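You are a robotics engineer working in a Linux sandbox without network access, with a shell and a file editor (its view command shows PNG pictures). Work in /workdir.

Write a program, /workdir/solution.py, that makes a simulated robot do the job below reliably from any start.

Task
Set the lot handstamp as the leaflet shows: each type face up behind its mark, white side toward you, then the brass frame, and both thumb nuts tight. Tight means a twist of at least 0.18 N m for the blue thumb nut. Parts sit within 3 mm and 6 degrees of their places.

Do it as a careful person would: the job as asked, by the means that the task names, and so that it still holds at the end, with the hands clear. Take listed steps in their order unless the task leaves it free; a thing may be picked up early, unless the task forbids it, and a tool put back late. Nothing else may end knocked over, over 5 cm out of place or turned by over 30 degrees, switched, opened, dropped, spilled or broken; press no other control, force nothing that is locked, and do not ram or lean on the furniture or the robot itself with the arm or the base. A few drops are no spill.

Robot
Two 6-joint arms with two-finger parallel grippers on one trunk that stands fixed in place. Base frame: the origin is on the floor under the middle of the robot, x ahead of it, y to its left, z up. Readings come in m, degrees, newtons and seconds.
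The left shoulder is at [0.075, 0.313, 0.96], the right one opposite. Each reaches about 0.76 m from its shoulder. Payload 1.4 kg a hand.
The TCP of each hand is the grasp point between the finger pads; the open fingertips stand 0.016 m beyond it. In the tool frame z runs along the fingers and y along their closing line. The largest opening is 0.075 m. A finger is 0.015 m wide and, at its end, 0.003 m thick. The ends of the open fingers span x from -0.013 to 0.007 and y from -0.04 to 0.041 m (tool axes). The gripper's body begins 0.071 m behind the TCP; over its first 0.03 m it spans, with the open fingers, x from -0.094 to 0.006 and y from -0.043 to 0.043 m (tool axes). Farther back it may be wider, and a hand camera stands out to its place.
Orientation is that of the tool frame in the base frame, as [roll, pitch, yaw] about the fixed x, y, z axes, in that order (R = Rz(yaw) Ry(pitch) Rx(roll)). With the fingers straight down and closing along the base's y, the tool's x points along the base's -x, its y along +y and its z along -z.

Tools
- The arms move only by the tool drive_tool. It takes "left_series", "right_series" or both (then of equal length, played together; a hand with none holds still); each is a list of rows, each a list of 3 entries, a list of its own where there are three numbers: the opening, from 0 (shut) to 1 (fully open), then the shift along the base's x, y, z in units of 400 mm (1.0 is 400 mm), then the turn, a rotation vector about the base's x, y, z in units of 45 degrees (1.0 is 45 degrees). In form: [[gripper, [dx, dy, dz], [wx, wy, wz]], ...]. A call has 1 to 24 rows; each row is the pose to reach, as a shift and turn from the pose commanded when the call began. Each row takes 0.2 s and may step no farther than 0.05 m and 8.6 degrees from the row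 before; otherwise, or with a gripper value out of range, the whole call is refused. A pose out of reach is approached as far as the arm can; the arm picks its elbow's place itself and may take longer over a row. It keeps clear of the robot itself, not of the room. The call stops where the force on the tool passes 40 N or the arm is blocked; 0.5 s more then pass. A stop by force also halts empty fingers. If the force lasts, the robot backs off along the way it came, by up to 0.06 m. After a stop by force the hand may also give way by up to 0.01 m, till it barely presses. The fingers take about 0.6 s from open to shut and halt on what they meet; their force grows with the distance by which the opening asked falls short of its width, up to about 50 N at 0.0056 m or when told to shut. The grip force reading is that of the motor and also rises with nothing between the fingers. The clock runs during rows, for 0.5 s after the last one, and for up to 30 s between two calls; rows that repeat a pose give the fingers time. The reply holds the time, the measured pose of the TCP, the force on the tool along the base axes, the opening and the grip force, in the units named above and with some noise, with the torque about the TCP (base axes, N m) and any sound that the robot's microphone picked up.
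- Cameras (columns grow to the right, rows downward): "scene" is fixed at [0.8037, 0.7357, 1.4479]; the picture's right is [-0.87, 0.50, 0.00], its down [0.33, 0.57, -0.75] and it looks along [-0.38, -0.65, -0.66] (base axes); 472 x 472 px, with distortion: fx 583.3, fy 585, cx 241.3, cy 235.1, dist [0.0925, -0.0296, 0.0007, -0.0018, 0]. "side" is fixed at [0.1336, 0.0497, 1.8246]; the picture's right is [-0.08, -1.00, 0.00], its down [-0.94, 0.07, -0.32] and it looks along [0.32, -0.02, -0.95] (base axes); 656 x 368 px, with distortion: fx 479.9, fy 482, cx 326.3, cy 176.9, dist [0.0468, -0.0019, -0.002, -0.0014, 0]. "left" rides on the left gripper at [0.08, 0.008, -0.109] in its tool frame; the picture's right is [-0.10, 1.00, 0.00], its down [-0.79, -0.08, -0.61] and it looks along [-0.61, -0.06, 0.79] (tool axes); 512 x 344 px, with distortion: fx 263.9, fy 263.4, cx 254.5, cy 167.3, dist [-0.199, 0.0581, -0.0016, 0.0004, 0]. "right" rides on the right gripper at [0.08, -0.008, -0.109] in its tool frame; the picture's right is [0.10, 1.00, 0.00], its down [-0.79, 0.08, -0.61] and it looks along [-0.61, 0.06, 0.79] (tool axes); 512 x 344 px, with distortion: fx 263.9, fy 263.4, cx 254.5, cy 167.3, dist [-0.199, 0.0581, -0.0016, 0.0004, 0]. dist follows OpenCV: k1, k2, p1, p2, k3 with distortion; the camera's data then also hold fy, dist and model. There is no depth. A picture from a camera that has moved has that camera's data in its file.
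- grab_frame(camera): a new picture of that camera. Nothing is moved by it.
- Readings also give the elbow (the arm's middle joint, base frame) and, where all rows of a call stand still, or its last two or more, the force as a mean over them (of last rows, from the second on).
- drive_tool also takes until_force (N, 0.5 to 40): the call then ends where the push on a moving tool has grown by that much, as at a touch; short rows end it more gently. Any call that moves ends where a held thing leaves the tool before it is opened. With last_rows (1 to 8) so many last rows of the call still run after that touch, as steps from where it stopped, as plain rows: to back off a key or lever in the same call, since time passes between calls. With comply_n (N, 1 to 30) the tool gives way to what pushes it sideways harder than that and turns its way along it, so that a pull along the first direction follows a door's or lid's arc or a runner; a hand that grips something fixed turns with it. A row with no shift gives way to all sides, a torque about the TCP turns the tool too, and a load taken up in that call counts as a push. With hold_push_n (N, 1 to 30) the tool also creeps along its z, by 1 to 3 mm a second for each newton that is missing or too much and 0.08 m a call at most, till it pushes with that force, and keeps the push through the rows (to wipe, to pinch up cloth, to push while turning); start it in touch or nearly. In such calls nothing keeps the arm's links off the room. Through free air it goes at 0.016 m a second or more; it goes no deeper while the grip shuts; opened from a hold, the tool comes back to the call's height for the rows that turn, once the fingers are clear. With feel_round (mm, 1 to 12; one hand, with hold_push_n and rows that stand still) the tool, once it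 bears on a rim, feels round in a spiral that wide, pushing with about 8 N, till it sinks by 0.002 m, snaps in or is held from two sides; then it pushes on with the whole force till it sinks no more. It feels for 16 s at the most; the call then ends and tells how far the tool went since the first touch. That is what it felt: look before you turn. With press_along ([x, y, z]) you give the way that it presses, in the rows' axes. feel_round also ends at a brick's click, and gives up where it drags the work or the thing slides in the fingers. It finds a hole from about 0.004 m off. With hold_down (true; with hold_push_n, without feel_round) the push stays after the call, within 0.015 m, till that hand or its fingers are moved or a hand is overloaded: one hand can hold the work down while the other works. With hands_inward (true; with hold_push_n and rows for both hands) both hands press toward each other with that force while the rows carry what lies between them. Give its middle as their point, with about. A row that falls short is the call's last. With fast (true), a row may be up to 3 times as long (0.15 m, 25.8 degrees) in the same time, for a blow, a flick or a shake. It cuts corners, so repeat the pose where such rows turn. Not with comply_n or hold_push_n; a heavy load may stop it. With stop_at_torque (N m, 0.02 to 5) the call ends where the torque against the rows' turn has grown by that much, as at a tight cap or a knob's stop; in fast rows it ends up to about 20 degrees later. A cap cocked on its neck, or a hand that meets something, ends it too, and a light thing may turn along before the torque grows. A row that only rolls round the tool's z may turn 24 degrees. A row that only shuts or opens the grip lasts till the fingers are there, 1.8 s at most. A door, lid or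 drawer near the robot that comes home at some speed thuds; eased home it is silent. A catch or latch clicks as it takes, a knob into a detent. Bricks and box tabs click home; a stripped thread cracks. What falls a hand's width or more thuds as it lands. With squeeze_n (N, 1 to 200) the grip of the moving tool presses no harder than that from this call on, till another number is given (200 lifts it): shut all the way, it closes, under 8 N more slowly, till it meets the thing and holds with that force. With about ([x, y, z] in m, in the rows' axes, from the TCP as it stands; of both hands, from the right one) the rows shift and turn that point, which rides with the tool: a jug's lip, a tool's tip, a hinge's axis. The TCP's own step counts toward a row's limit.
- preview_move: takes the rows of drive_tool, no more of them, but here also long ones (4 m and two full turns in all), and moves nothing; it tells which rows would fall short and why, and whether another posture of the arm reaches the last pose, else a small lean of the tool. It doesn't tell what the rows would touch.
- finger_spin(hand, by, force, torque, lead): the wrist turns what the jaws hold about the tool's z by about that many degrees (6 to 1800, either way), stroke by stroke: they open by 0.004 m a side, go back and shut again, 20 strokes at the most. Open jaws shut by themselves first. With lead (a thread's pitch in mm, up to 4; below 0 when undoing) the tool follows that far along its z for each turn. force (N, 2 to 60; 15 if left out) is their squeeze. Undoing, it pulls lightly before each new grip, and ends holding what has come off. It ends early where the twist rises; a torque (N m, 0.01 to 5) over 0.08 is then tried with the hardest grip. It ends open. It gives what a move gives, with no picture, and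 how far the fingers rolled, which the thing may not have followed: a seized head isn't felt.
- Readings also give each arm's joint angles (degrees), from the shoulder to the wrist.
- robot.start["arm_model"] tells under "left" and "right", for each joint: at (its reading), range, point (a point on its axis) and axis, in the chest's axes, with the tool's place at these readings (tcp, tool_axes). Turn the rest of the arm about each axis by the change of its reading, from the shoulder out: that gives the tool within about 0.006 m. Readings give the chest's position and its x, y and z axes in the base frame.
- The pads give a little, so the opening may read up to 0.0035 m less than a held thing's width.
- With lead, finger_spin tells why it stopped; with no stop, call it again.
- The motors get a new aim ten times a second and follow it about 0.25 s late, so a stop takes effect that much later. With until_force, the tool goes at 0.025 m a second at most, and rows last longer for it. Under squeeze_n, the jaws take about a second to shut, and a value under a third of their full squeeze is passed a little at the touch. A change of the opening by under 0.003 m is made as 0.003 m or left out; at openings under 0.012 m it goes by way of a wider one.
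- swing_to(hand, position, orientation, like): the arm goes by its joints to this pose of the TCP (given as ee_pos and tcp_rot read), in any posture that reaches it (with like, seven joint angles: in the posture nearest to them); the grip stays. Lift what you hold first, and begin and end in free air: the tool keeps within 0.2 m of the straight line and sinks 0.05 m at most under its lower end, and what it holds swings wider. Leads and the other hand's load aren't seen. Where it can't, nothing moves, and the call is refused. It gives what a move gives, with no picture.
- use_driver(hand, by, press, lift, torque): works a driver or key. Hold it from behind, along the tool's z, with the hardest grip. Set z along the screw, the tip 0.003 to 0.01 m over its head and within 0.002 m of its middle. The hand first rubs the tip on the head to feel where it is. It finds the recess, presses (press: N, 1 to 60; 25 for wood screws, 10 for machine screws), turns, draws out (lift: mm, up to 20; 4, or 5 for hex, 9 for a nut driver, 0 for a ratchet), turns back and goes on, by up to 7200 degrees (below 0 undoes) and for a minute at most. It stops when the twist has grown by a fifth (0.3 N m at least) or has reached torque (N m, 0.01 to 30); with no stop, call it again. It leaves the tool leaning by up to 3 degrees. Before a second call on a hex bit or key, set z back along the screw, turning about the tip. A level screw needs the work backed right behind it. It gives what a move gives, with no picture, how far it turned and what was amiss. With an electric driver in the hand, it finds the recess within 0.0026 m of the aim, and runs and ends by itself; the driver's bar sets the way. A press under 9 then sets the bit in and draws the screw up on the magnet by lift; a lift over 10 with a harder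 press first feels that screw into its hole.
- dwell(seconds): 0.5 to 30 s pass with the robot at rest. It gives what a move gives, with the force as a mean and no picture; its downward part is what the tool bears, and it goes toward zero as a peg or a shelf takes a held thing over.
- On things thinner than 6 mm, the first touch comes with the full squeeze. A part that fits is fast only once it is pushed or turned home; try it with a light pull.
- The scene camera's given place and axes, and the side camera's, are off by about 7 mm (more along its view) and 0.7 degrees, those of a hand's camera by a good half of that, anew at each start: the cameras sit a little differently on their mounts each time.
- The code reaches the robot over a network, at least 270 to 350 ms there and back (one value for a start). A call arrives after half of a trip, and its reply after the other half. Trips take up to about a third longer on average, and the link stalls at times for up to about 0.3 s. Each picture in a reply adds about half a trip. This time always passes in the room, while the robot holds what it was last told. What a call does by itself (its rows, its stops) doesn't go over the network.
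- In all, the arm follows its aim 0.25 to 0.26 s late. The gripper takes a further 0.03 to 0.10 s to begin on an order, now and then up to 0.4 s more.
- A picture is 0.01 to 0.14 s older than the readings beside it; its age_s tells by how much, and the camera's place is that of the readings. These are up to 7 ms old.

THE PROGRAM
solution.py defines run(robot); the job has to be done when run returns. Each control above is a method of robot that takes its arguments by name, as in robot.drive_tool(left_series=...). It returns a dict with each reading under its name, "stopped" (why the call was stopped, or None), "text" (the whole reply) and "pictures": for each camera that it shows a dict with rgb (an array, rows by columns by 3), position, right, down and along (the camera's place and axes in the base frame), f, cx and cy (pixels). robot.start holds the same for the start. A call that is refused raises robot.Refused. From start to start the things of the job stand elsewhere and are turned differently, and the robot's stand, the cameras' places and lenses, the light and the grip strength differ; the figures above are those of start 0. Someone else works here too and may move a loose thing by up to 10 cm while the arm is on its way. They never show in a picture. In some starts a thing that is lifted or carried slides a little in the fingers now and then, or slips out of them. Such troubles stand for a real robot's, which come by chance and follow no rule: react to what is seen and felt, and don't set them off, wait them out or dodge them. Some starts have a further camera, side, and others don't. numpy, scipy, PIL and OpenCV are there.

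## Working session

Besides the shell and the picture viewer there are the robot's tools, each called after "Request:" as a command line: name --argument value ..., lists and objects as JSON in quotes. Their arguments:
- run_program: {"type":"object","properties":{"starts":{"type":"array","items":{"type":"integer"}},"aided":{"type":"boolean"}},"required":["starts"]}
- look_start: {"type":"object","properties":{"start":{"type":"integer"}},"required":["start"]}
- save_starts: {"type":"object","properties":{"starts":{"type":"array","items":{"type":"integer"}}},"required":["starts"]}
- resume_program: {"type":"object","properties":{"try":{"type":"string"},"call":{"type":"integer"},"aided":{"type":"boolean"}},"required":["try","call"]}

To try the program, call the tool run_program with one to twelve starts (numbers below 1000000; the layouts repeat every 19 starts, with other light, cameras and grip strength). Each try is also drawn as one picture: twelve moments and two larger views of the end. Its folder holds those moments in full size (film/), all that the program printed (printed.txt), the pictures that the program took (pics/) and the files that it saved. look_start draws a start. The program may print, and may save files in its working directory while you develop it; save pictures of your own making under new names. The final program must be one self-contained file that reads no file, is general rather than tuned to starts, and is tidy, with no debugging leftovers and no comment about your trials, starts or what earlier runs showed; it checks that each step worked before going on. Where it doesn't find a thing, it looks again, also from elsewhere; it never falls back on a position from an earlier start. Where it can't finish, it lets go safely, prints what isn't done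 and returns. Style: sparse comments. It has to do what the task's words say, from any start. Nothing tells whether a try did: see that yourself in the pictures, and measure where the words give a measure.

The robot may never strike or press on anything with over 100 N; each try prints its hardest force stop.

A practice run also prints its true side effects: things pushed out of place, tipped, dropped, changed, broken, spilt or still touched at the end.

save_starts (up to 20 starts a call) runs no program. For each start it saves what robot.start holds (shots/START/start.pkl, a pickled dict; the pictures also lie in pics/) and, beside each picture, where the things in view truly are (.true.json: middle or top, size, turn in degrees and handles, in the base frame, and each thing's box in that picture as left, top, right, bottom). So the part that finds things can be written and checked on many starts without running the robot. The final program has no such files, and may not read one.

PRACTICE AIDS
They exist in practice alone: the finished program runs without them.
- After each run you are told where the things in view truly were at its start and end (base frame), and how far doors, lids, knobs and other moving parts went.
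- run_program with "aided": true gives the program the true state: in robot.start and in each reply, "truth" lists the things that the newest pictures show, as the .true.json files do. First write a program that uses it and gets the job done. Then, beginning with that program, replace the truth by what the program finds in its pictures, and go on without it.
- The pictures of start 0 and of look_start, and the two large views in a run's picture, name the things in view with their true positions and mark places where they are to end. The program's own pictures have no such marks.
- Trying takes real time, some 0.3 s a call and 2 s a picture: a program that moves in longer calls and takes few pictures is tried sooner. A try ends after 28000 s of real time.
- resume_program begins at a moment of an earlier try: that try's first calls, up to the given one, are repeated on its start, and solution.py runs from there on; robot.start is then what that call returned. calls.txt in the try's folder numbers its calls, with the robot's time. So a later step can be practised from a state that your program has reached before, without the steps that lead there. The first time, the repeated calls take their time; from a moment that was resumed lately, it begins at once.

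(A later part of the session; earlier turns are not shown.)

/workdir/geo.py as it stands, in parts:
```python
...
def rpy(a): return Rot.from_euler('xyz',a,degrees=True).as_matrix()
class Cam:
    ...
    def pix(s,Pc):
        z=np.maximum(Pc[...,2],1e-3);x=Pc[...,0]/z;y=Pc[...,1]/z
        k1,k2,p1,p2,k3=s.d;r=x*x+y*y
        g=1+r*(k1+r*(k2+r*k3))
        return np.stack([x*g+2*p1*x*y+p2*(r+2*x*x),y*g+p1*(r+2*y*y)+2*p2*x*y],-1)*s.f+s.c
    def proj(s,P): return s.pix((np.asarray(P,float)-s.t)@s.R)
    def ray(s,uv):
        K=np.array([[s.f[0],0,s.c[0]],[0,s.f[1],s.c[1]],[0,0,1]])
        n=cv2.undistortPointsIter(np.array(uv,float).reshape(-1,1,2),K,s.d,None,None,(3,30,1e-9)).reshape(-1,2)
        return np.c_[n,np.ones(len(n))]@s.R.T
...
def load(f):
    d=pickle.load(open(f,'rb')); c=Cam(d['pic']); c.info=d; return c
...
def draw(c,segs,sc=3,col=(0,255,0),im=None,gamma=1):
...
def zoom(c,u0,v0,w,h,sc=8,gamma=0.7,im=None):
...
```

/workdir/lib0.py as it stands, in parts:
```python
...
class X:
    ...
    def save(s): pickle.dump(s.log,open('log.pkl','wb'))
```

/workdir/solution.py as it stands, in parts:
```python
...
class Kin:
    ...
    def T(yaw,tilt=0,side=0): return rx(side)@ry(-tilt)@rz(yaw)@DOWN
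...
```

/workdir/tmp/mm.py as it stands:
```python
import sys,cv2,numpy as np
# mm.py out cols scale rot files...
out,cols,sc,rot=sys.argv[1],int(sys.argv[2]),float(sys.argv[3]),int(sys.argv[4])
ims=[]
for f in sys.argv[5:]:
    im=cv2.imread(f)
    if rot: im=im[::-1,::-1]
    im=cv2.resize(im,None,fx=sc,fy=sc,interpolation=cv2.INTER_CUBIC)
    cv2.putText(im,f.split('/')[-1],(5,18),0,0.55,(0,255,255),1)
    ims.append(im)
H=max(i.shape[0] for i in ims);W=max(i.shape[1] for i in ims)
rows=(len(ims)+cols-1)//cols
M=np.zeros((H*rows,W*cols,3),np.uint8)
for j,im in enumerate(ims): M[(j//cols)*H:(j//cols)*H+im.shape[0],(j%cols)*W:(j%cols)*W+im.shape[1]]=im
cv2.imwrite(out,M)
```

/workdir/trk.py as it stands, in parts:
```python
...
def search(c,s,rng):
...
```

Request:
run_program --starts '[10]'

```text
start 10: the program crashed; ended at 164 s after 149 calls; force stops 0; side effects: none; picture: runs/006_start10/film.png
truly, at the start (base frame, m): figure nine type middle [0.383, 0.305, 0.74], turned -90.0 degrees; figure two type middle [0.383, 0.217, 0.74], turned -90.0 degrees; letter l type middle [0.383, 0.173, 0.74], turned -90.0 degrees; figure three type middle [0.445, 0.261, 0.74], turned -90.0 degrees; figure seven type middle [0.445, 0.217, 0.74], turned -90.0 degrees; figure four type middle [0.445, 0.173, 0.74], turned -90.0 degrees; letter t type middle [0.383, -0.261, 0.74], turned -90.0 degrees; letter o type middle [0.383, -0.305, 0.74], turned -90.0 degrees; brass clamp frame middle [0.543, -0.213, 0.738], turned -90.0 degrees; blue thumb nut middle [0.448, -0.176, 0.728], turned 29.0 degrees; blue thumb nut middle [0.453, -0.265, 0.728], turned -90.0 degrees; letter f type middle [0.383, -0.173, 0.74], turned -90.0 degrees; stamp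 leaflet middle [0.56, 0.118, 0.867], turned -90.0 degrees; letter e type middle [0.383, 0.261, 0.74], turned -90.0 degrees; figure one type middle [0.383, -0.217, 0.74], turned -90.0 degrees; figure five type middle [0.445, 0.305, 0.74], turned -90.0 degrees
truly, at the end (base frame, m): figure nine type middle [0.383, 0.305, 0.74], turned -90.0 degrees; figure two type middle [0.383, 0.217, 0.74], turned -90.0 degrees; letter l type middle [0.383, 0.173, 0.74], turned -90.0 degrees; figure three type middle [0.445, 0.261, 0.74], turned -90.0 degrees; figure seven type middle [0.445, 0.217, 0.74], turned -90.0 degrees; figure four type middle [0.445, 0.173, 0.74], turned -90.0 degrees; letter t type middle [0.383, -0.261, 0.74], turned -90.0 degrees; letter o type middle [0.383, -0.305, 0.74], turned -90.0 degrees; brass clamp frame middle [0.543, -0.213, 0.738], turned -90.0 degrees; blue thumb nut middle [0.448, -0.176, 0.728], turned 29.0 degrees; blue thumb nut middle [0.453, -0.265, 0.728], turned -90.0 degrees; letter e type middle [0.383, 0.261, 0.74], turned -90.0 degrees; letter f type middle [0.383, -0.173, 0.74], turned -90.0 degrees; figure one type middle [0.383, -0.217, 0.74], turned -90.0 degrees; handstamp block middle [0.428, 0.0, 0.744], turned -90.0 degrees; figure five type middle [0.445, 0.305, 0.74], turned -90.0 degrees
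0.0] [11.9, 11.4, 0.0, 143.6, 25.4, 90.1, 11.8] None
0.0751 0.0
0.0598 0.2
0.0449 0.0
0.0299 0.1
0.015 0.0
0.0 42.2
right [ 0.3  -0.15  0.78] [180.   0. 180.] -> [0.3043, -0.1456, 0.7841] [179.2, 0.9, 180.0] [28.0, 26.3, 0.0, 120.3, 32.2, 89.7, 28.0] None
right [ 0.24 -0.15  0.78] -> [0.236, -0.1557, 0.7747] [-179.2, -1.4, -179.9] [33.2, 19.8, 0.0, 134.4, 27.4, 89.9, 33.1] None
0.0751 0.1
0.0598 0.0
0.0449 0.1
0.0299 0.0
0.015 0.0
0.0 41.3
right [ 0.33 -0.09  0.9 ] -> [0.3328, -0.0932, 0.9043] [179.9, 20.4, -90.6] [34.9, 11.9, 0.0, 108.1, 47.9, 73.4, -52.8] None
left [0.33 0.07 0.82] -> [0.3282, 0.0738, 0.8249] [-179.5, 0.2, 179.7] [35.8, 32.3, 0.0, 99.3, 48.0, 89.7, 35.6] None
left [0.33 0.02 0.82] -> [0.3311, 0.0377, 0.8211] [-179.5, 0.5, -179.8] [39.7, 37.2, 0.0, 92.0, 50.1, 89.9, 39.9] None
left [0.33 0.09 0.82] -> [0.3296, 0.0877, 0.815] [178.9, 0.0, -120.9] [30.9, 26.1, 0.0, 111.9, 43.1, 90.0, 89.9] None
left [0.33 0.04 0.82] -> [0.3324, 0.0433, 0.8233] [-179.2, -0.2, -119.2] [36.5, 28.4, 0.0, 106.0, 44.7, 89.9, 97.3] None
left [0.33 0.13 0.82] -> [0.3284, 0.1281, 0.8176] [-179.7, -0.4, 100.8] [37.9, 27.2, 0.0, 109.6, 43.7, 90.0, -41.3] None
left [0.33 0.08 0.82] -> [0.3287, 0.1091, 0.8215] [179.6, 0.4, 99.6] [40.3, 28.1, 0.0, 107.0, 44.4, 90.0, -40.0] None
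left [0.3 0.3 0.9] -> [0.3031, 0.2971, 0.8976] [179.7, 0.1, 179.1] [0.9, 6.3, 0.0, 117.0, 56.6, 90.3, 0.0] None
left [0.4  0.1  0.83] -> [0.3943, 0.1051, 0.8308] [-179.5, 19.1, -179.2] [31.0, 25.7, 0.0, 107.6, 30.0, 99.5, 30.3] None
left [0.3 0.3 0.9] -> [0.297, 0.3021, 0.8945] [179.5, -1.3, -179.6] [-0.1, 6.6, 0.0, 117.7, 57.0, 90.5, 0.2] None
Traceback (most recent call last):
  File "solution.py", line 89, in run
    x.go(h,p,R)
    ~~~~^^^^^^^
  File "solution.py", line 38, in go
    r=s.rel(h,np.array(p)-a,Rot.from_matrix(R@Ra.T).as_rotvec(degrees=True),**kw)
  File "solution.py", line 35, in rel
    return s.keep(s.r.drive_tool(**{h+'_series':rows},**kw),('rel',h,d,w,s.g[h],kw))
                  ~~~~~~~~~~~~~~^^^^^^^^^^^^^^^^^^^^^^^^^^^
Refused: the rows must be a list of 1 to 24 entries
```

```bash
cd /workdir; R=runs/006_start10; python3 tmp/mm.py tmp/v1.png 3 1.3 1 $R/left_g10.png $R/left_g02.png $R/right_g02.png $R/s0.png $R/s1.png $R/s2.png; python3 - <<'E'
import numpy as np
np.set_printoptions(precision=2,suppress=True,linewidth=170)
D=np.load('runs/006_start10/left_play.npy')
e=D[:,0]-D[:,1];dm=np.diff(D[:,1],axis=0);e=e[1:]
for j in range(6):
    up=dm[:,j]>.15;dn=dm[:,j]<-.15
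    print(j,'up',e[up,j].mean().round(2),e[up,j].std().round(2),'dn',e[dn,j].mean().round(2),e[dn,j].std().round(2),'creep',np.abs(D[::5,2,j]-D[::5,1,j]).mean().round(3))
for k in range(15): print(D[k,0]-D[0,0],D[k,1]-D[0,0])
E
```

```text
0 up 0.44 0.15 dn 0.03 0.18 creep 0.03
1 up 1.27 0.23 dn -0.23 0.17 creep 0.027
2 up -0.19 0.34 dn -1.05 0.24 creep 0.06
3 up 0.19 0.24 dn -0.43 0.28 creep 0.05
4 up 0.85 0.19 dn 0.14 0.16 creep 0.038
5 up -0.49 0.2 dn -1.06 0.18 creep 0.03
[0. 0. 0. 0. 0. 0.] [-0.63 -0.21  1.54  0.47 -1.03  0.4 ]
[ 0.11  0.23  0.04  0.44  0.32 -0.5 ] [-0.45 -0.25  1.41  0.36 -0.71  0.41]
[ 0.46 -0.24  0.27  0.11  0.68 -0.46] [-0.19 -0.27  1.37  0.35 -0.26  0.25]
[-1.35  0.61 -0.05  0.43 -0.57 -1.06] [-1.34 -0.22  1.34  0.28 -0.74 -0.07]
[-1.23  0.5   0.45  0.91 -0.39 -0.91] [-1.36 -0.2   1.35  0.59 -0.77 -0.11]
[-1.05  0.38  0.08  1.13 -0.36 -1.1 ] [-1.25 -0.18  1.26  0.76 -0.63 -0.17]
[-0.6   2.48  3.57  1.37 -0.97 -2.36] [-1.01  1.33  3.78  1.28 -0.98 -1.13]
[-0.51  2.32  3.46  1.76 -1.24 -2.24] [-0.99  1.31  4.1   1.36 -1.31 -1.34]
[-0.93  2.65  3.75  1.49 -0.86 -2.68] [-1.2   1.38  4.16  1.4  -1.2  -1.69]
[-1.2  -0.48  1.64  3.12 -2.33 -3.44] [-1.23  0.08  2.52  3.28 -2.22 -2.18]
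[-1.3  -0.78  1.23  3.2  -2.53 -3.27] [-1.34 -0.81  2.18  3.51 -2.55 -2.27]
[-1.6  -0.34  1.09  2.81 -2.4  -2.84] [-1.47 -0.78  2.03  3.49 -2.6  -2.32]
[-0.79  2.74  1.84  1.63 -0.77  0.33] [-1.07  1.12  2.24  1.97 -1.36  0.8 ]
[-0.34  2.7   2.09  1.63 -0.74  0.62] [-0.67  1.41  2.37  2.03 -1.35  1.08]
[-0.42  2.93  2.3   2.06 -1.13  0.84] [-0.72  1.58  2.47  2.   -1.36  1.46]
```

View /workdir/tmp/v1.png

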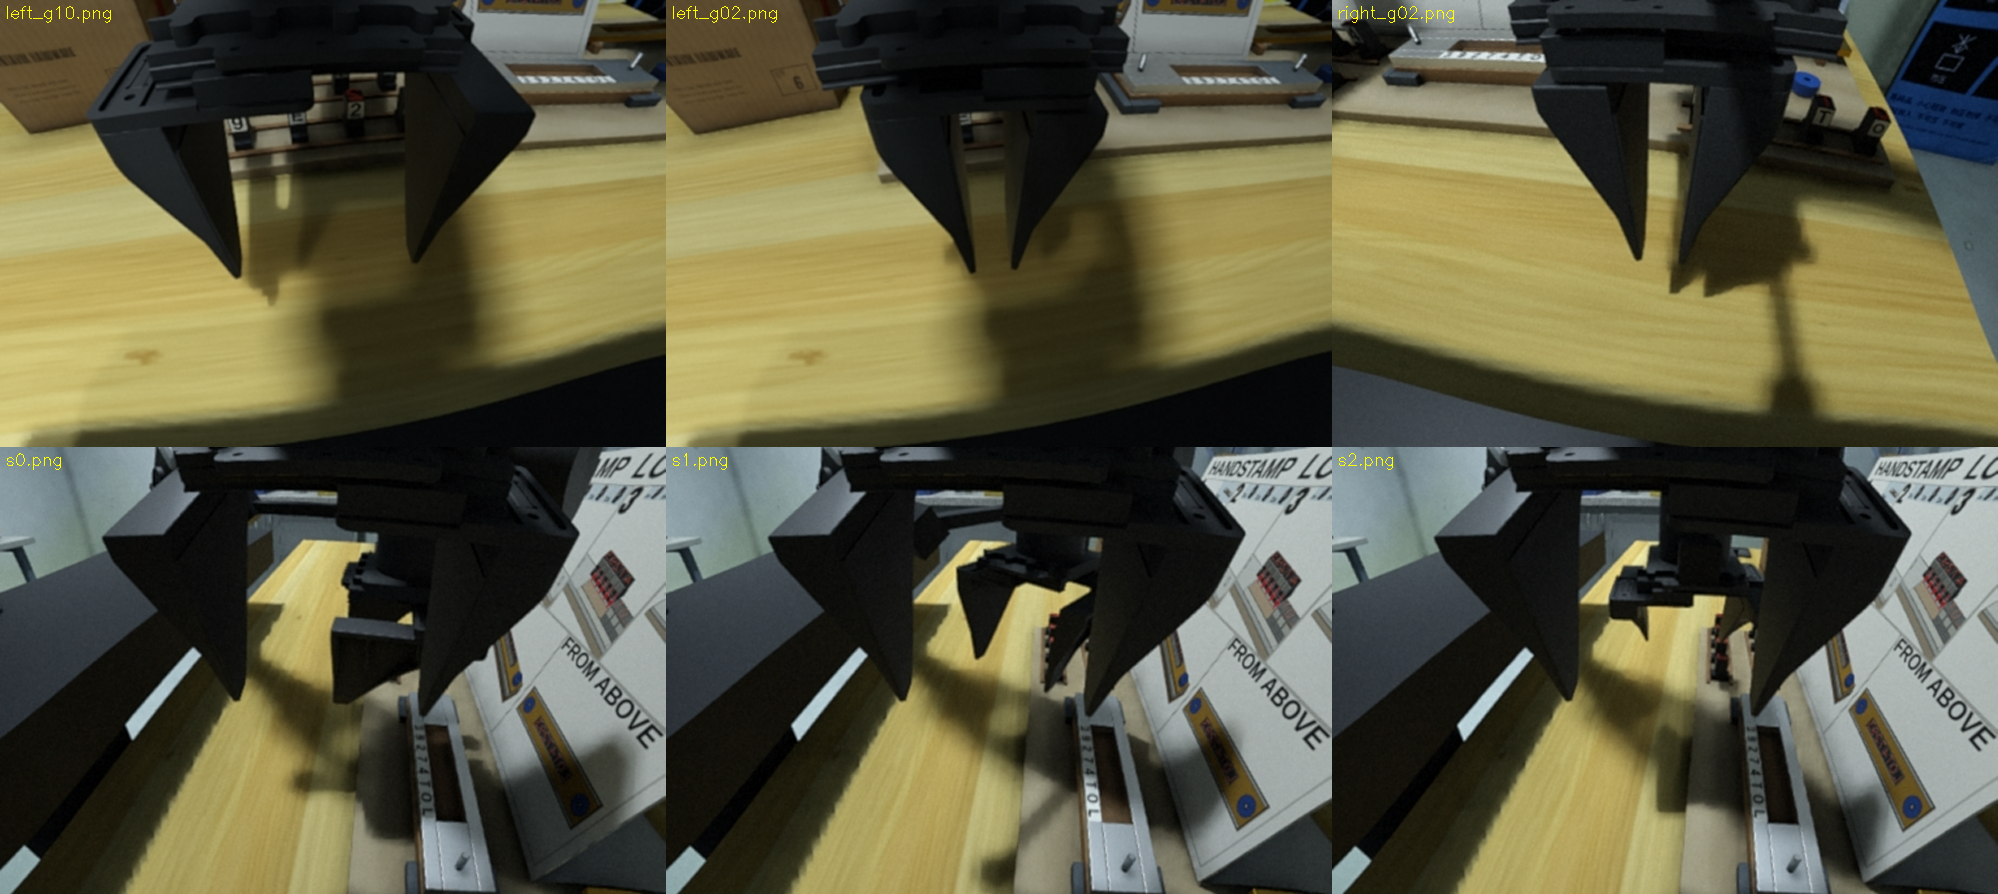

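```bash
cd /workdir; cat > tmp/z.py <<'E'
import sys;sys.path.insert(0,'.')
from geo import *
R='runs/006_start10/'
a=zoom(load(R+'left_g10.pkl'),90,120,360,224,5,gamma=.45)
b=zoom(load(R+'left_g02.pkl'),150,120,240,224,5,gamma=.45)
cv2.imwrite('tmp/v1.png',a);cv2.imwrite('tmp/v2.png',b)
E
python3 tmp/z.py
```

```text
(no output)
```

View /workdir/tmp/v1.png

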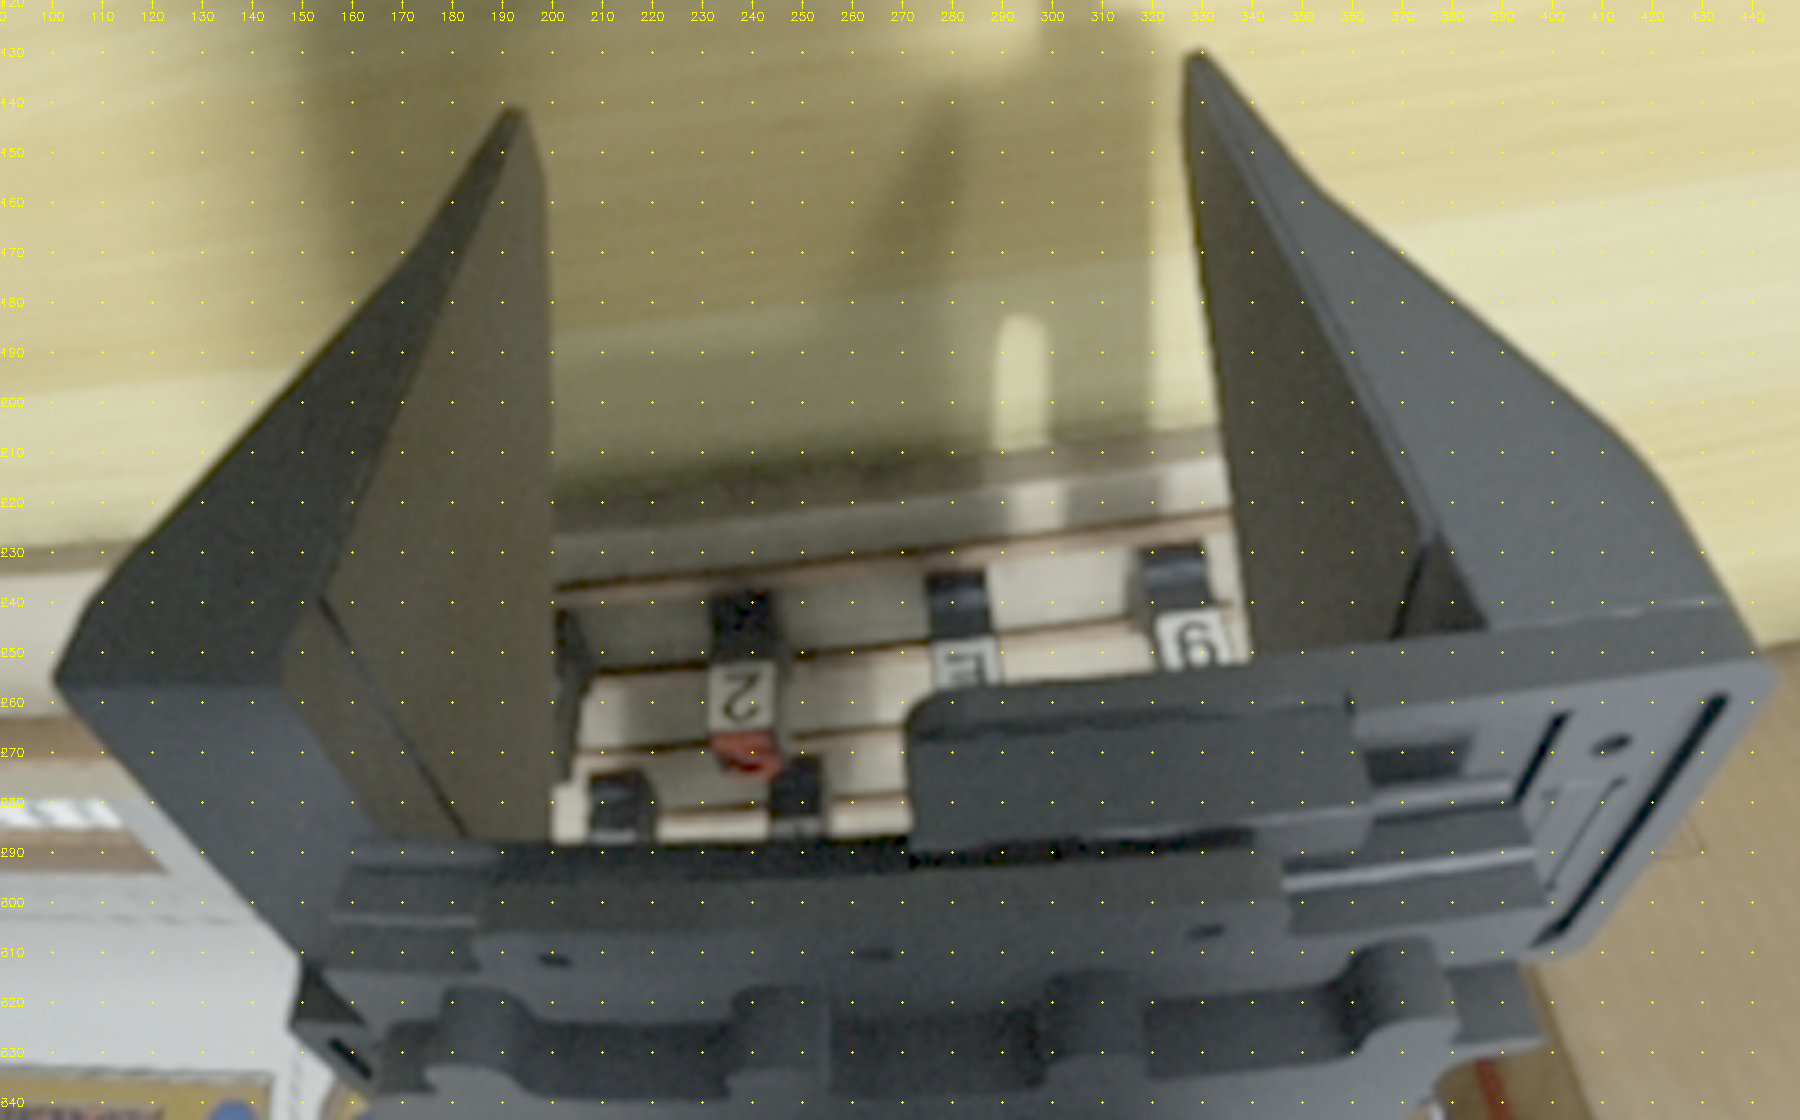

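View /workdir/tmp/v2.png

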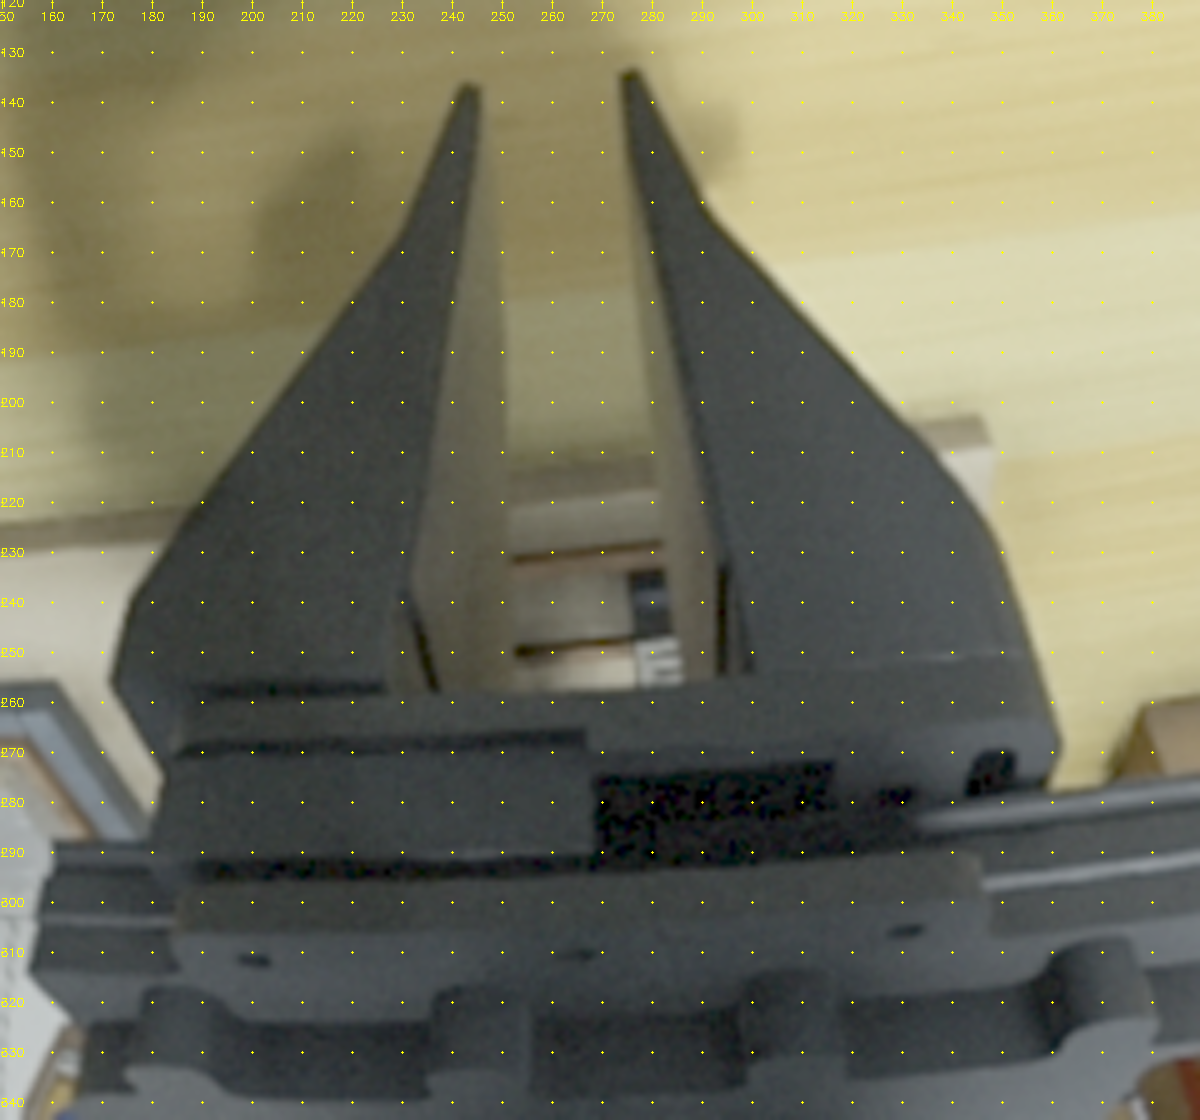

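```bash
cd /workdir; cat > tmp/f1.py <<'E'
import sys;sys.path.insert(0,'.')
from geo import *
np.set_printoptions(precision=1,suppress=True,linewidth=150)
c=load('runs/006_start10/left_g10.pkl');s=c.info['state'];R=rpy(s['left_tcp_rot']);c.t=(c.t-s['left_ee_pos'])@R;c.R=R.T@c.R
print(c.t*1000,c.R*1000)
def tri(a,b,sg):
    r=c.ray([a,b]);o=[c.t-np.array([0,sg*.03755,0]),c.t-np.array([0,sg*.0075,0])]
    k=np.linalg.lstsq(np.c_[r[0],-r[1]],o[1]-o[0],rcond=None)[0];P=o[0]+k[0]*r[0];Q=o[1]+k[1]*r[1]
    return (P+Q)*500,(P-Q)*1000
for n,a,b in[('tip',(192.5,141.2),(243.5,136.5)),('k1',(171,171),(230,167)),('k2',(107,240),(176.5,238.5)),('corner',(100,255.5),(171.7,255.5)),('inner',(153,239),(232,237.5)),('fark',(198.5,155),(247.5,150.5)),('far',(200,190),(250,187)),('far',(200,250),(252,248.5))]: print('A',n,*tri(a,b,-1))
for n,a,b in[('tip',(329,129.3),(275.5,133.3)),('k1',(353,157),(291,162)),('k2',(418,212),(341,218)),('inner',(374,228),(294.5,232)),('fark',(326,146),(276,150)),('far',(339.5,251),(284.5,254.5))]: print('B',n,*tri(a,b,1))
def ony(u,y):
    r=c.ray([u])[0];return (c.t+r*(y-c.t[1])/r[1])*1000
E
python3 tmp/f1.py
cat > tmp/z.py <<'E'
import sys;sys.path.insert(0,'.')
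from geo import *
R='runs/006_start10/'
a=zoom(load(R+'s0.pkl'),170,130,170,190,4,gamma=.4);b=zoom(load(R+'s1.pkl'),170,130,170,190,4,gamma=.4);c=zoom(load(R+'s2.pkl'),170,130,170,190,4,gamma=.4)
cv2.imwrite('tmp/v1.png',np.hstack([a,b,c])[::-1,::-1])
E
python3 tmp/z.py
```

```text
[  79.4    7.9 -109.7] [[ -98.8 -787.4 -608.4]
 [ 995.1  -78.4  -60.2]
 [  -0.3 -611.4  791.3]]
A tip [ 2.5  1.5 20. ] [-0.  0. -0.]
A k1 [ 3.2 -4.1 -8.5] [0.3 0.  0.2]
A k2 [  3.2 -21.5 -50.6] [-0.1  0.  -0.1]
A corner [  2.4 -22.  -57.6] [-0.1  0.  -0.1]
A inner [  4.7  -0.1 -51.9] [0.3 0.  0.4]
A fark [-8.   2.6 20.8] [-0.2  0.  -0.1]
A far [-23.1   2.6   5.4] [0.2 0.  0.2]
A far [-44.7   1.7 -22.5] [0.2 0.  0.4]
B tip [ 4.1  4.7 17.7] [-0.1 -0.  -0. ]
B k1 [ 3.7 10.3 -9.3] [ 0. -0.  0.]
B k2 [  5.3  24.4 -48.1] [-0.6 -0.  -0.6]
B inner [  0.6   7.4 -49.2] [-0.8 -0.1 -1. ]
B fark [-9.3  4.5 20.9] [ 0. -0.  0.]
B far [-44.5   4.4 -28.6] [-0.3 -0.  -0.5]
```

View /workdir/tmp/v1.png

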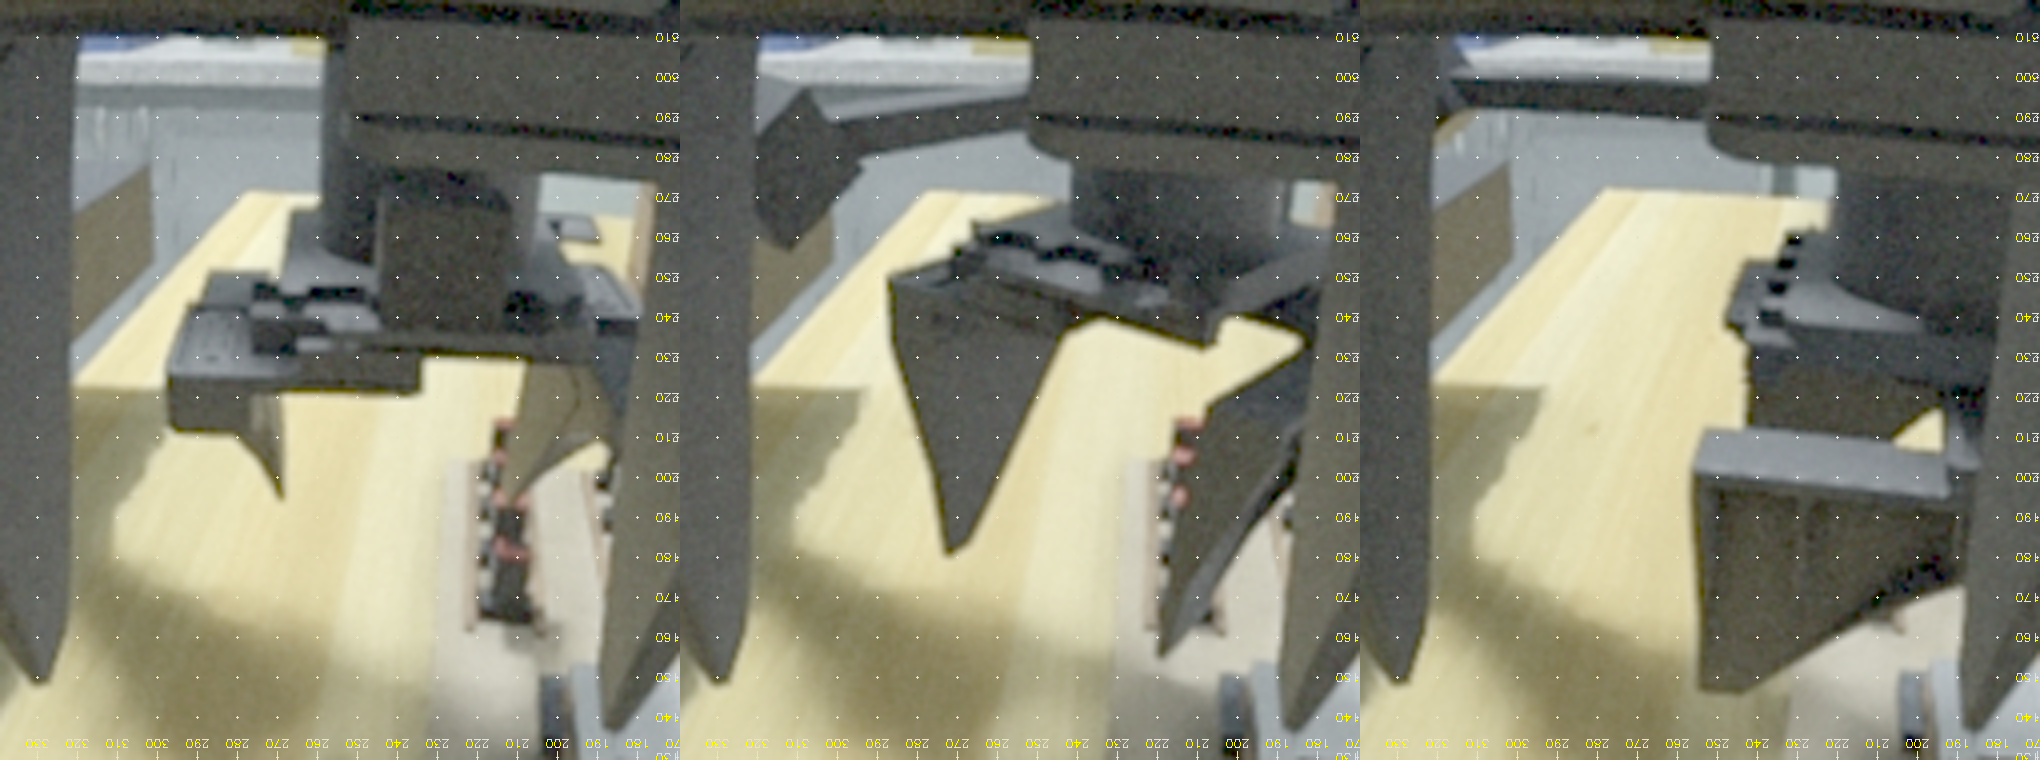

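```bash
cd /workdir; cat > tmp/f2.py <<'E'
import sys;sys.path.insert(0,'.')
from geo import *
from trk import *
np.set_printoptions(precision=2,suppress=True,linewidth=150)
def totool(c,s,h):
    R=rpy(s[h+'_tcp_rot']);c.h=h;c.open=s[h+'_opening'];c.m=1 if h=='left' else -1
    c.t=np.array([.0798,.0078*c.m,-.1094]);c.R=Rot.from_matrix(np.array([[-.0988*c.m,.9951,0],[-.7874,-.0784*c.m,-.6114],[-.6084,-.0602*c.m,.7913]]).T).as_matrix();c.t0=c.t.copy();c.R0=c.R.copy();return c
groups=[]
for h in('left','right'):
    g=[]
    for k in(10,8,6,4,2):
        c=load(f'runs/006_start10/{h}_g%02d.pkl'%k);g.append(totool(c,c.info['state'],h))
    groups.append(g)
    for i in range(19):
        if i==10: continue
        s=pickle.load(open(f'shots/{i}/start.pkl','rb'));groups.append([totool(Cam(s['pictures'][h]),s,h)])
# polyline per finger: (x, out, z) mm
V=np.array([[[6,24,-54],[6,7,-12],[6,2.5,16],[6,0,16],[-6,0,16],[-42,0,-30]],[[6,21,-50],[6,7,-12],[6,2.5,16],[6,0,16],[-6,0,16],[-42,0,-30]]],float)
def pts(c,V):
    P=[];T=[]
    for f,sg in enumerate((-c.m,c.m)):
        W_=V[f]/1000*[1,sg,1]+[0,sg*c.open/2,0]
        for k,n in enumerate((24,14,3,5,24)):
            t=np.linspace(.08,.92,n)[:,None] if n>5 else np.linspace(.3,.7,n)[:,None] if n==3 else np.linspace(.25,.85,n)[:,None]
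            P.append(W_[k]+(W_[k+1]-W_[k])*t);T.append(np.tile((W_[k+1]-W_[k])*-sg,(n,1)))
    return np.vstack(P),np.vstack(T)
def meas(c,V,rng):
    P,T=pts(c,V);uv=c.proj(P);tt=c.proj(P+T*1e-3)-uv;n=np.c_[tt[:,1],-tt[:,0]];n/=np.linalg.norm(n,axis=1)[:,None]
    s=dict(uv=uv,n=n,e=np.tile([1,.95,.7],(len(P),1)),m=np.zeros((len(P),2),int)-1);off,ok,gr,df=search(c,s,rng)
    Pc=(P-c.t)@c.R;g=np.stack([((c.pix(Pc+1e-6*c.R[k])-uv)*n).sum(1)/1e-6 for k in range(3)],1)
    return P,uv,off,ok&(uv[:,1]<250),gr,g,np.c_[-g,-np.cross(P-c.t,g)]
rs=np.random.default_rng(0)
for g in groups:
    best=None
    for tr in range(25):
        d=rs.normal(0,.003,3)
        for c in g[:1]:
            c.t=c.t0+d
            for rng in(8,5,3):
                P,uv,off,ok,gr,gg,J=meas(c,V,rng);w=ok/(1+(off/(rng*.3))**2)*np.minimum(gr/25,1);J=J[:,:3]
                c.t=c.t+np.linalg.solve(J.T@(J*w[:,None])+np.eye(3)/.004**2,J.T@(w*off))
            sc=(w*np.minimum(gr,50)).sum()
            if best is None or sc>best[0]: best=(sc,c.t)
    for c in g: c.t=best[1].copy()
N=len(groups);V0=V.copy()
for it,rng in enumerate([4,4,3,3,3,2,2,2,2,2]):
    H=np.zeros((6*N+36,)*2);b=np.zeros(len(H))
    for gi,g in enumerate(groups):
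        for c in g:
            P,uv,off,ok,gr,gg,J=meas(c,V,rng);c.uv=uv;c.good=ok&(abs(off)<.6)
            Jg=np.stack([((pts(c,V+.01*np.eye(36)[k].reshape(V.shape))[0]-P)*gg).sum(1)/.01 for k in range(36)],1)
            J=np.c_[J,Jg];w=ok/(1+(off/(rng*.25))**2)*np.minimum(gr/25,1)/.3**2/2
            ix=np.r_[6*gi:6*gi+6,6*N:len(H)];H[np.ix_(ix,ix)]+=J.T@(J*w[:,None]);b[ix]+=J.T@(w*off)
        pw=np.array([1/.003**2]*3+[1/.005**2]*3);ix=np.arange(6*gi,6*gi+6);H[ix,ix]+=pw;b[ix]-=pw*np.r_[c.t-c.t0,Rot.from_matrix(c.R@c.R0.T).as_rotvec()]
    ix=np.arange(6*N,len(H));H[ix,ix]+=1/2**2;b[ix]-=(V-V0).ravel()/2**2
    d=np.linalg.solve(H,b)
    for gi,g in enumerate(groups):
        for c in g: c.t=c.t+d[6*gi:6*gi+3];c.R=Rot.from_rotvec(d[6*gi+3:6*gi+6]).as_matrix()@c.R
    V=V+d[6*N:].reshape(V.shape)
print(V)
A=np.array([np.r_[(g[0].t-g[0].t0)*1000,Rot.from_matrix(g[0].R@g[0].R0.T).as_rotvec(degrees=True),g[0].good.mean()] for g in groups]);print(A[[0,1,2,3,19,20,21,22]]);print(A[:19].mean(0),A[19:].mean(0),A.std(0),np.sort(A[:,6]))
np.save('tmp/V.npy',V);pickle.dump({g[0].h:(g[0].t,g[0].R) for g in(groups[0],groups[19])},open('tmp/mount10.pkl','wb'))
ims=[]
for c in(groups[0][0],groups[0][4],groups[19][0]):
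    im=draw(c,[],2.5,gamma=.6)
    for u,k in zip(c.uv,c.good): cv2.circle(im,tuple((((u+.5)*2.5-.5)*16).astype(int)),14,(0,255,0) if k else (0,0,255),-1,cv2.LINE_AA,4)
    ims.append(im[280:680,220:1080])
cv2.imwrite('tmp/v1.png',np.vstack(ims))
E
time python3 tmp/f2.py
```

```text
[[[  6.06  24.83 -53.66]
  [  5.87   7.54 -11.54]
  [  5.57   2.89  16.33]
  [  4.22   0.73  17.56]
  [ -7.33  -0.04  14.53]
  [-43.96   1.68 -28.24]]

 [[  5.82  23.13 -49.12]
  [  5.6    7.54 -11.36]
  [  5.52   2.63  16.33]
  [  4.64   0.08  16.47]
  [ -8.08  -0.23  13.84]
  [-43.87   1.48 -28.36]]]
[[ 2.2  -2.1  -2.97  0.27 -0.19  0.37  0.75]
 [-4.73  0.64  4.52  0.26  0.06  0.11  0.96]
 [ 3.02 -1.38 -3.81  0.28 -0.01 -0.26  0.81]
 [ 2.94 -0.25 -3.42 -0.21  0.13  0.16  0.87]
 [ 1.29 -0.89  5.35  0.26 -0.28  0.42  0.66]
 [ 3.7  -3.87 -6.02  0.05  0.05  0.05  0.82]
 [ 2.49  3.54 -4.08 -0.18  0.12 -0.34  0.8 ]
 [ 4.42  0.87 -4.   -0.28  0.08  0.11  0.76]]
[-0.12 -0.81  1.03 -0.02 -0.01 -0.01  0.86] [ 1.54 -0.81 -1.59 -0.03  0.03 -0.    0.8 ] [3.21 1.94 4.16 0.26 0.26 0.21 0.07] [0.66 0.72 0.74 0.74 0.74 0.75 0.76 0.76 0.77 0.78 0.78 0.79 0.8  0.81 0.81 0.81 0.81 0.81 0.81 0.82 0.84 0.84 0.85 0.85 0.85 0.86 0.86 0.86 0.87
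 0.87 0.89 0.91 0.94 0.94 0.94 0.96 0.96 0.98]
real	0m7.395s
user	0m7.488s
sys	0m0.108s
```

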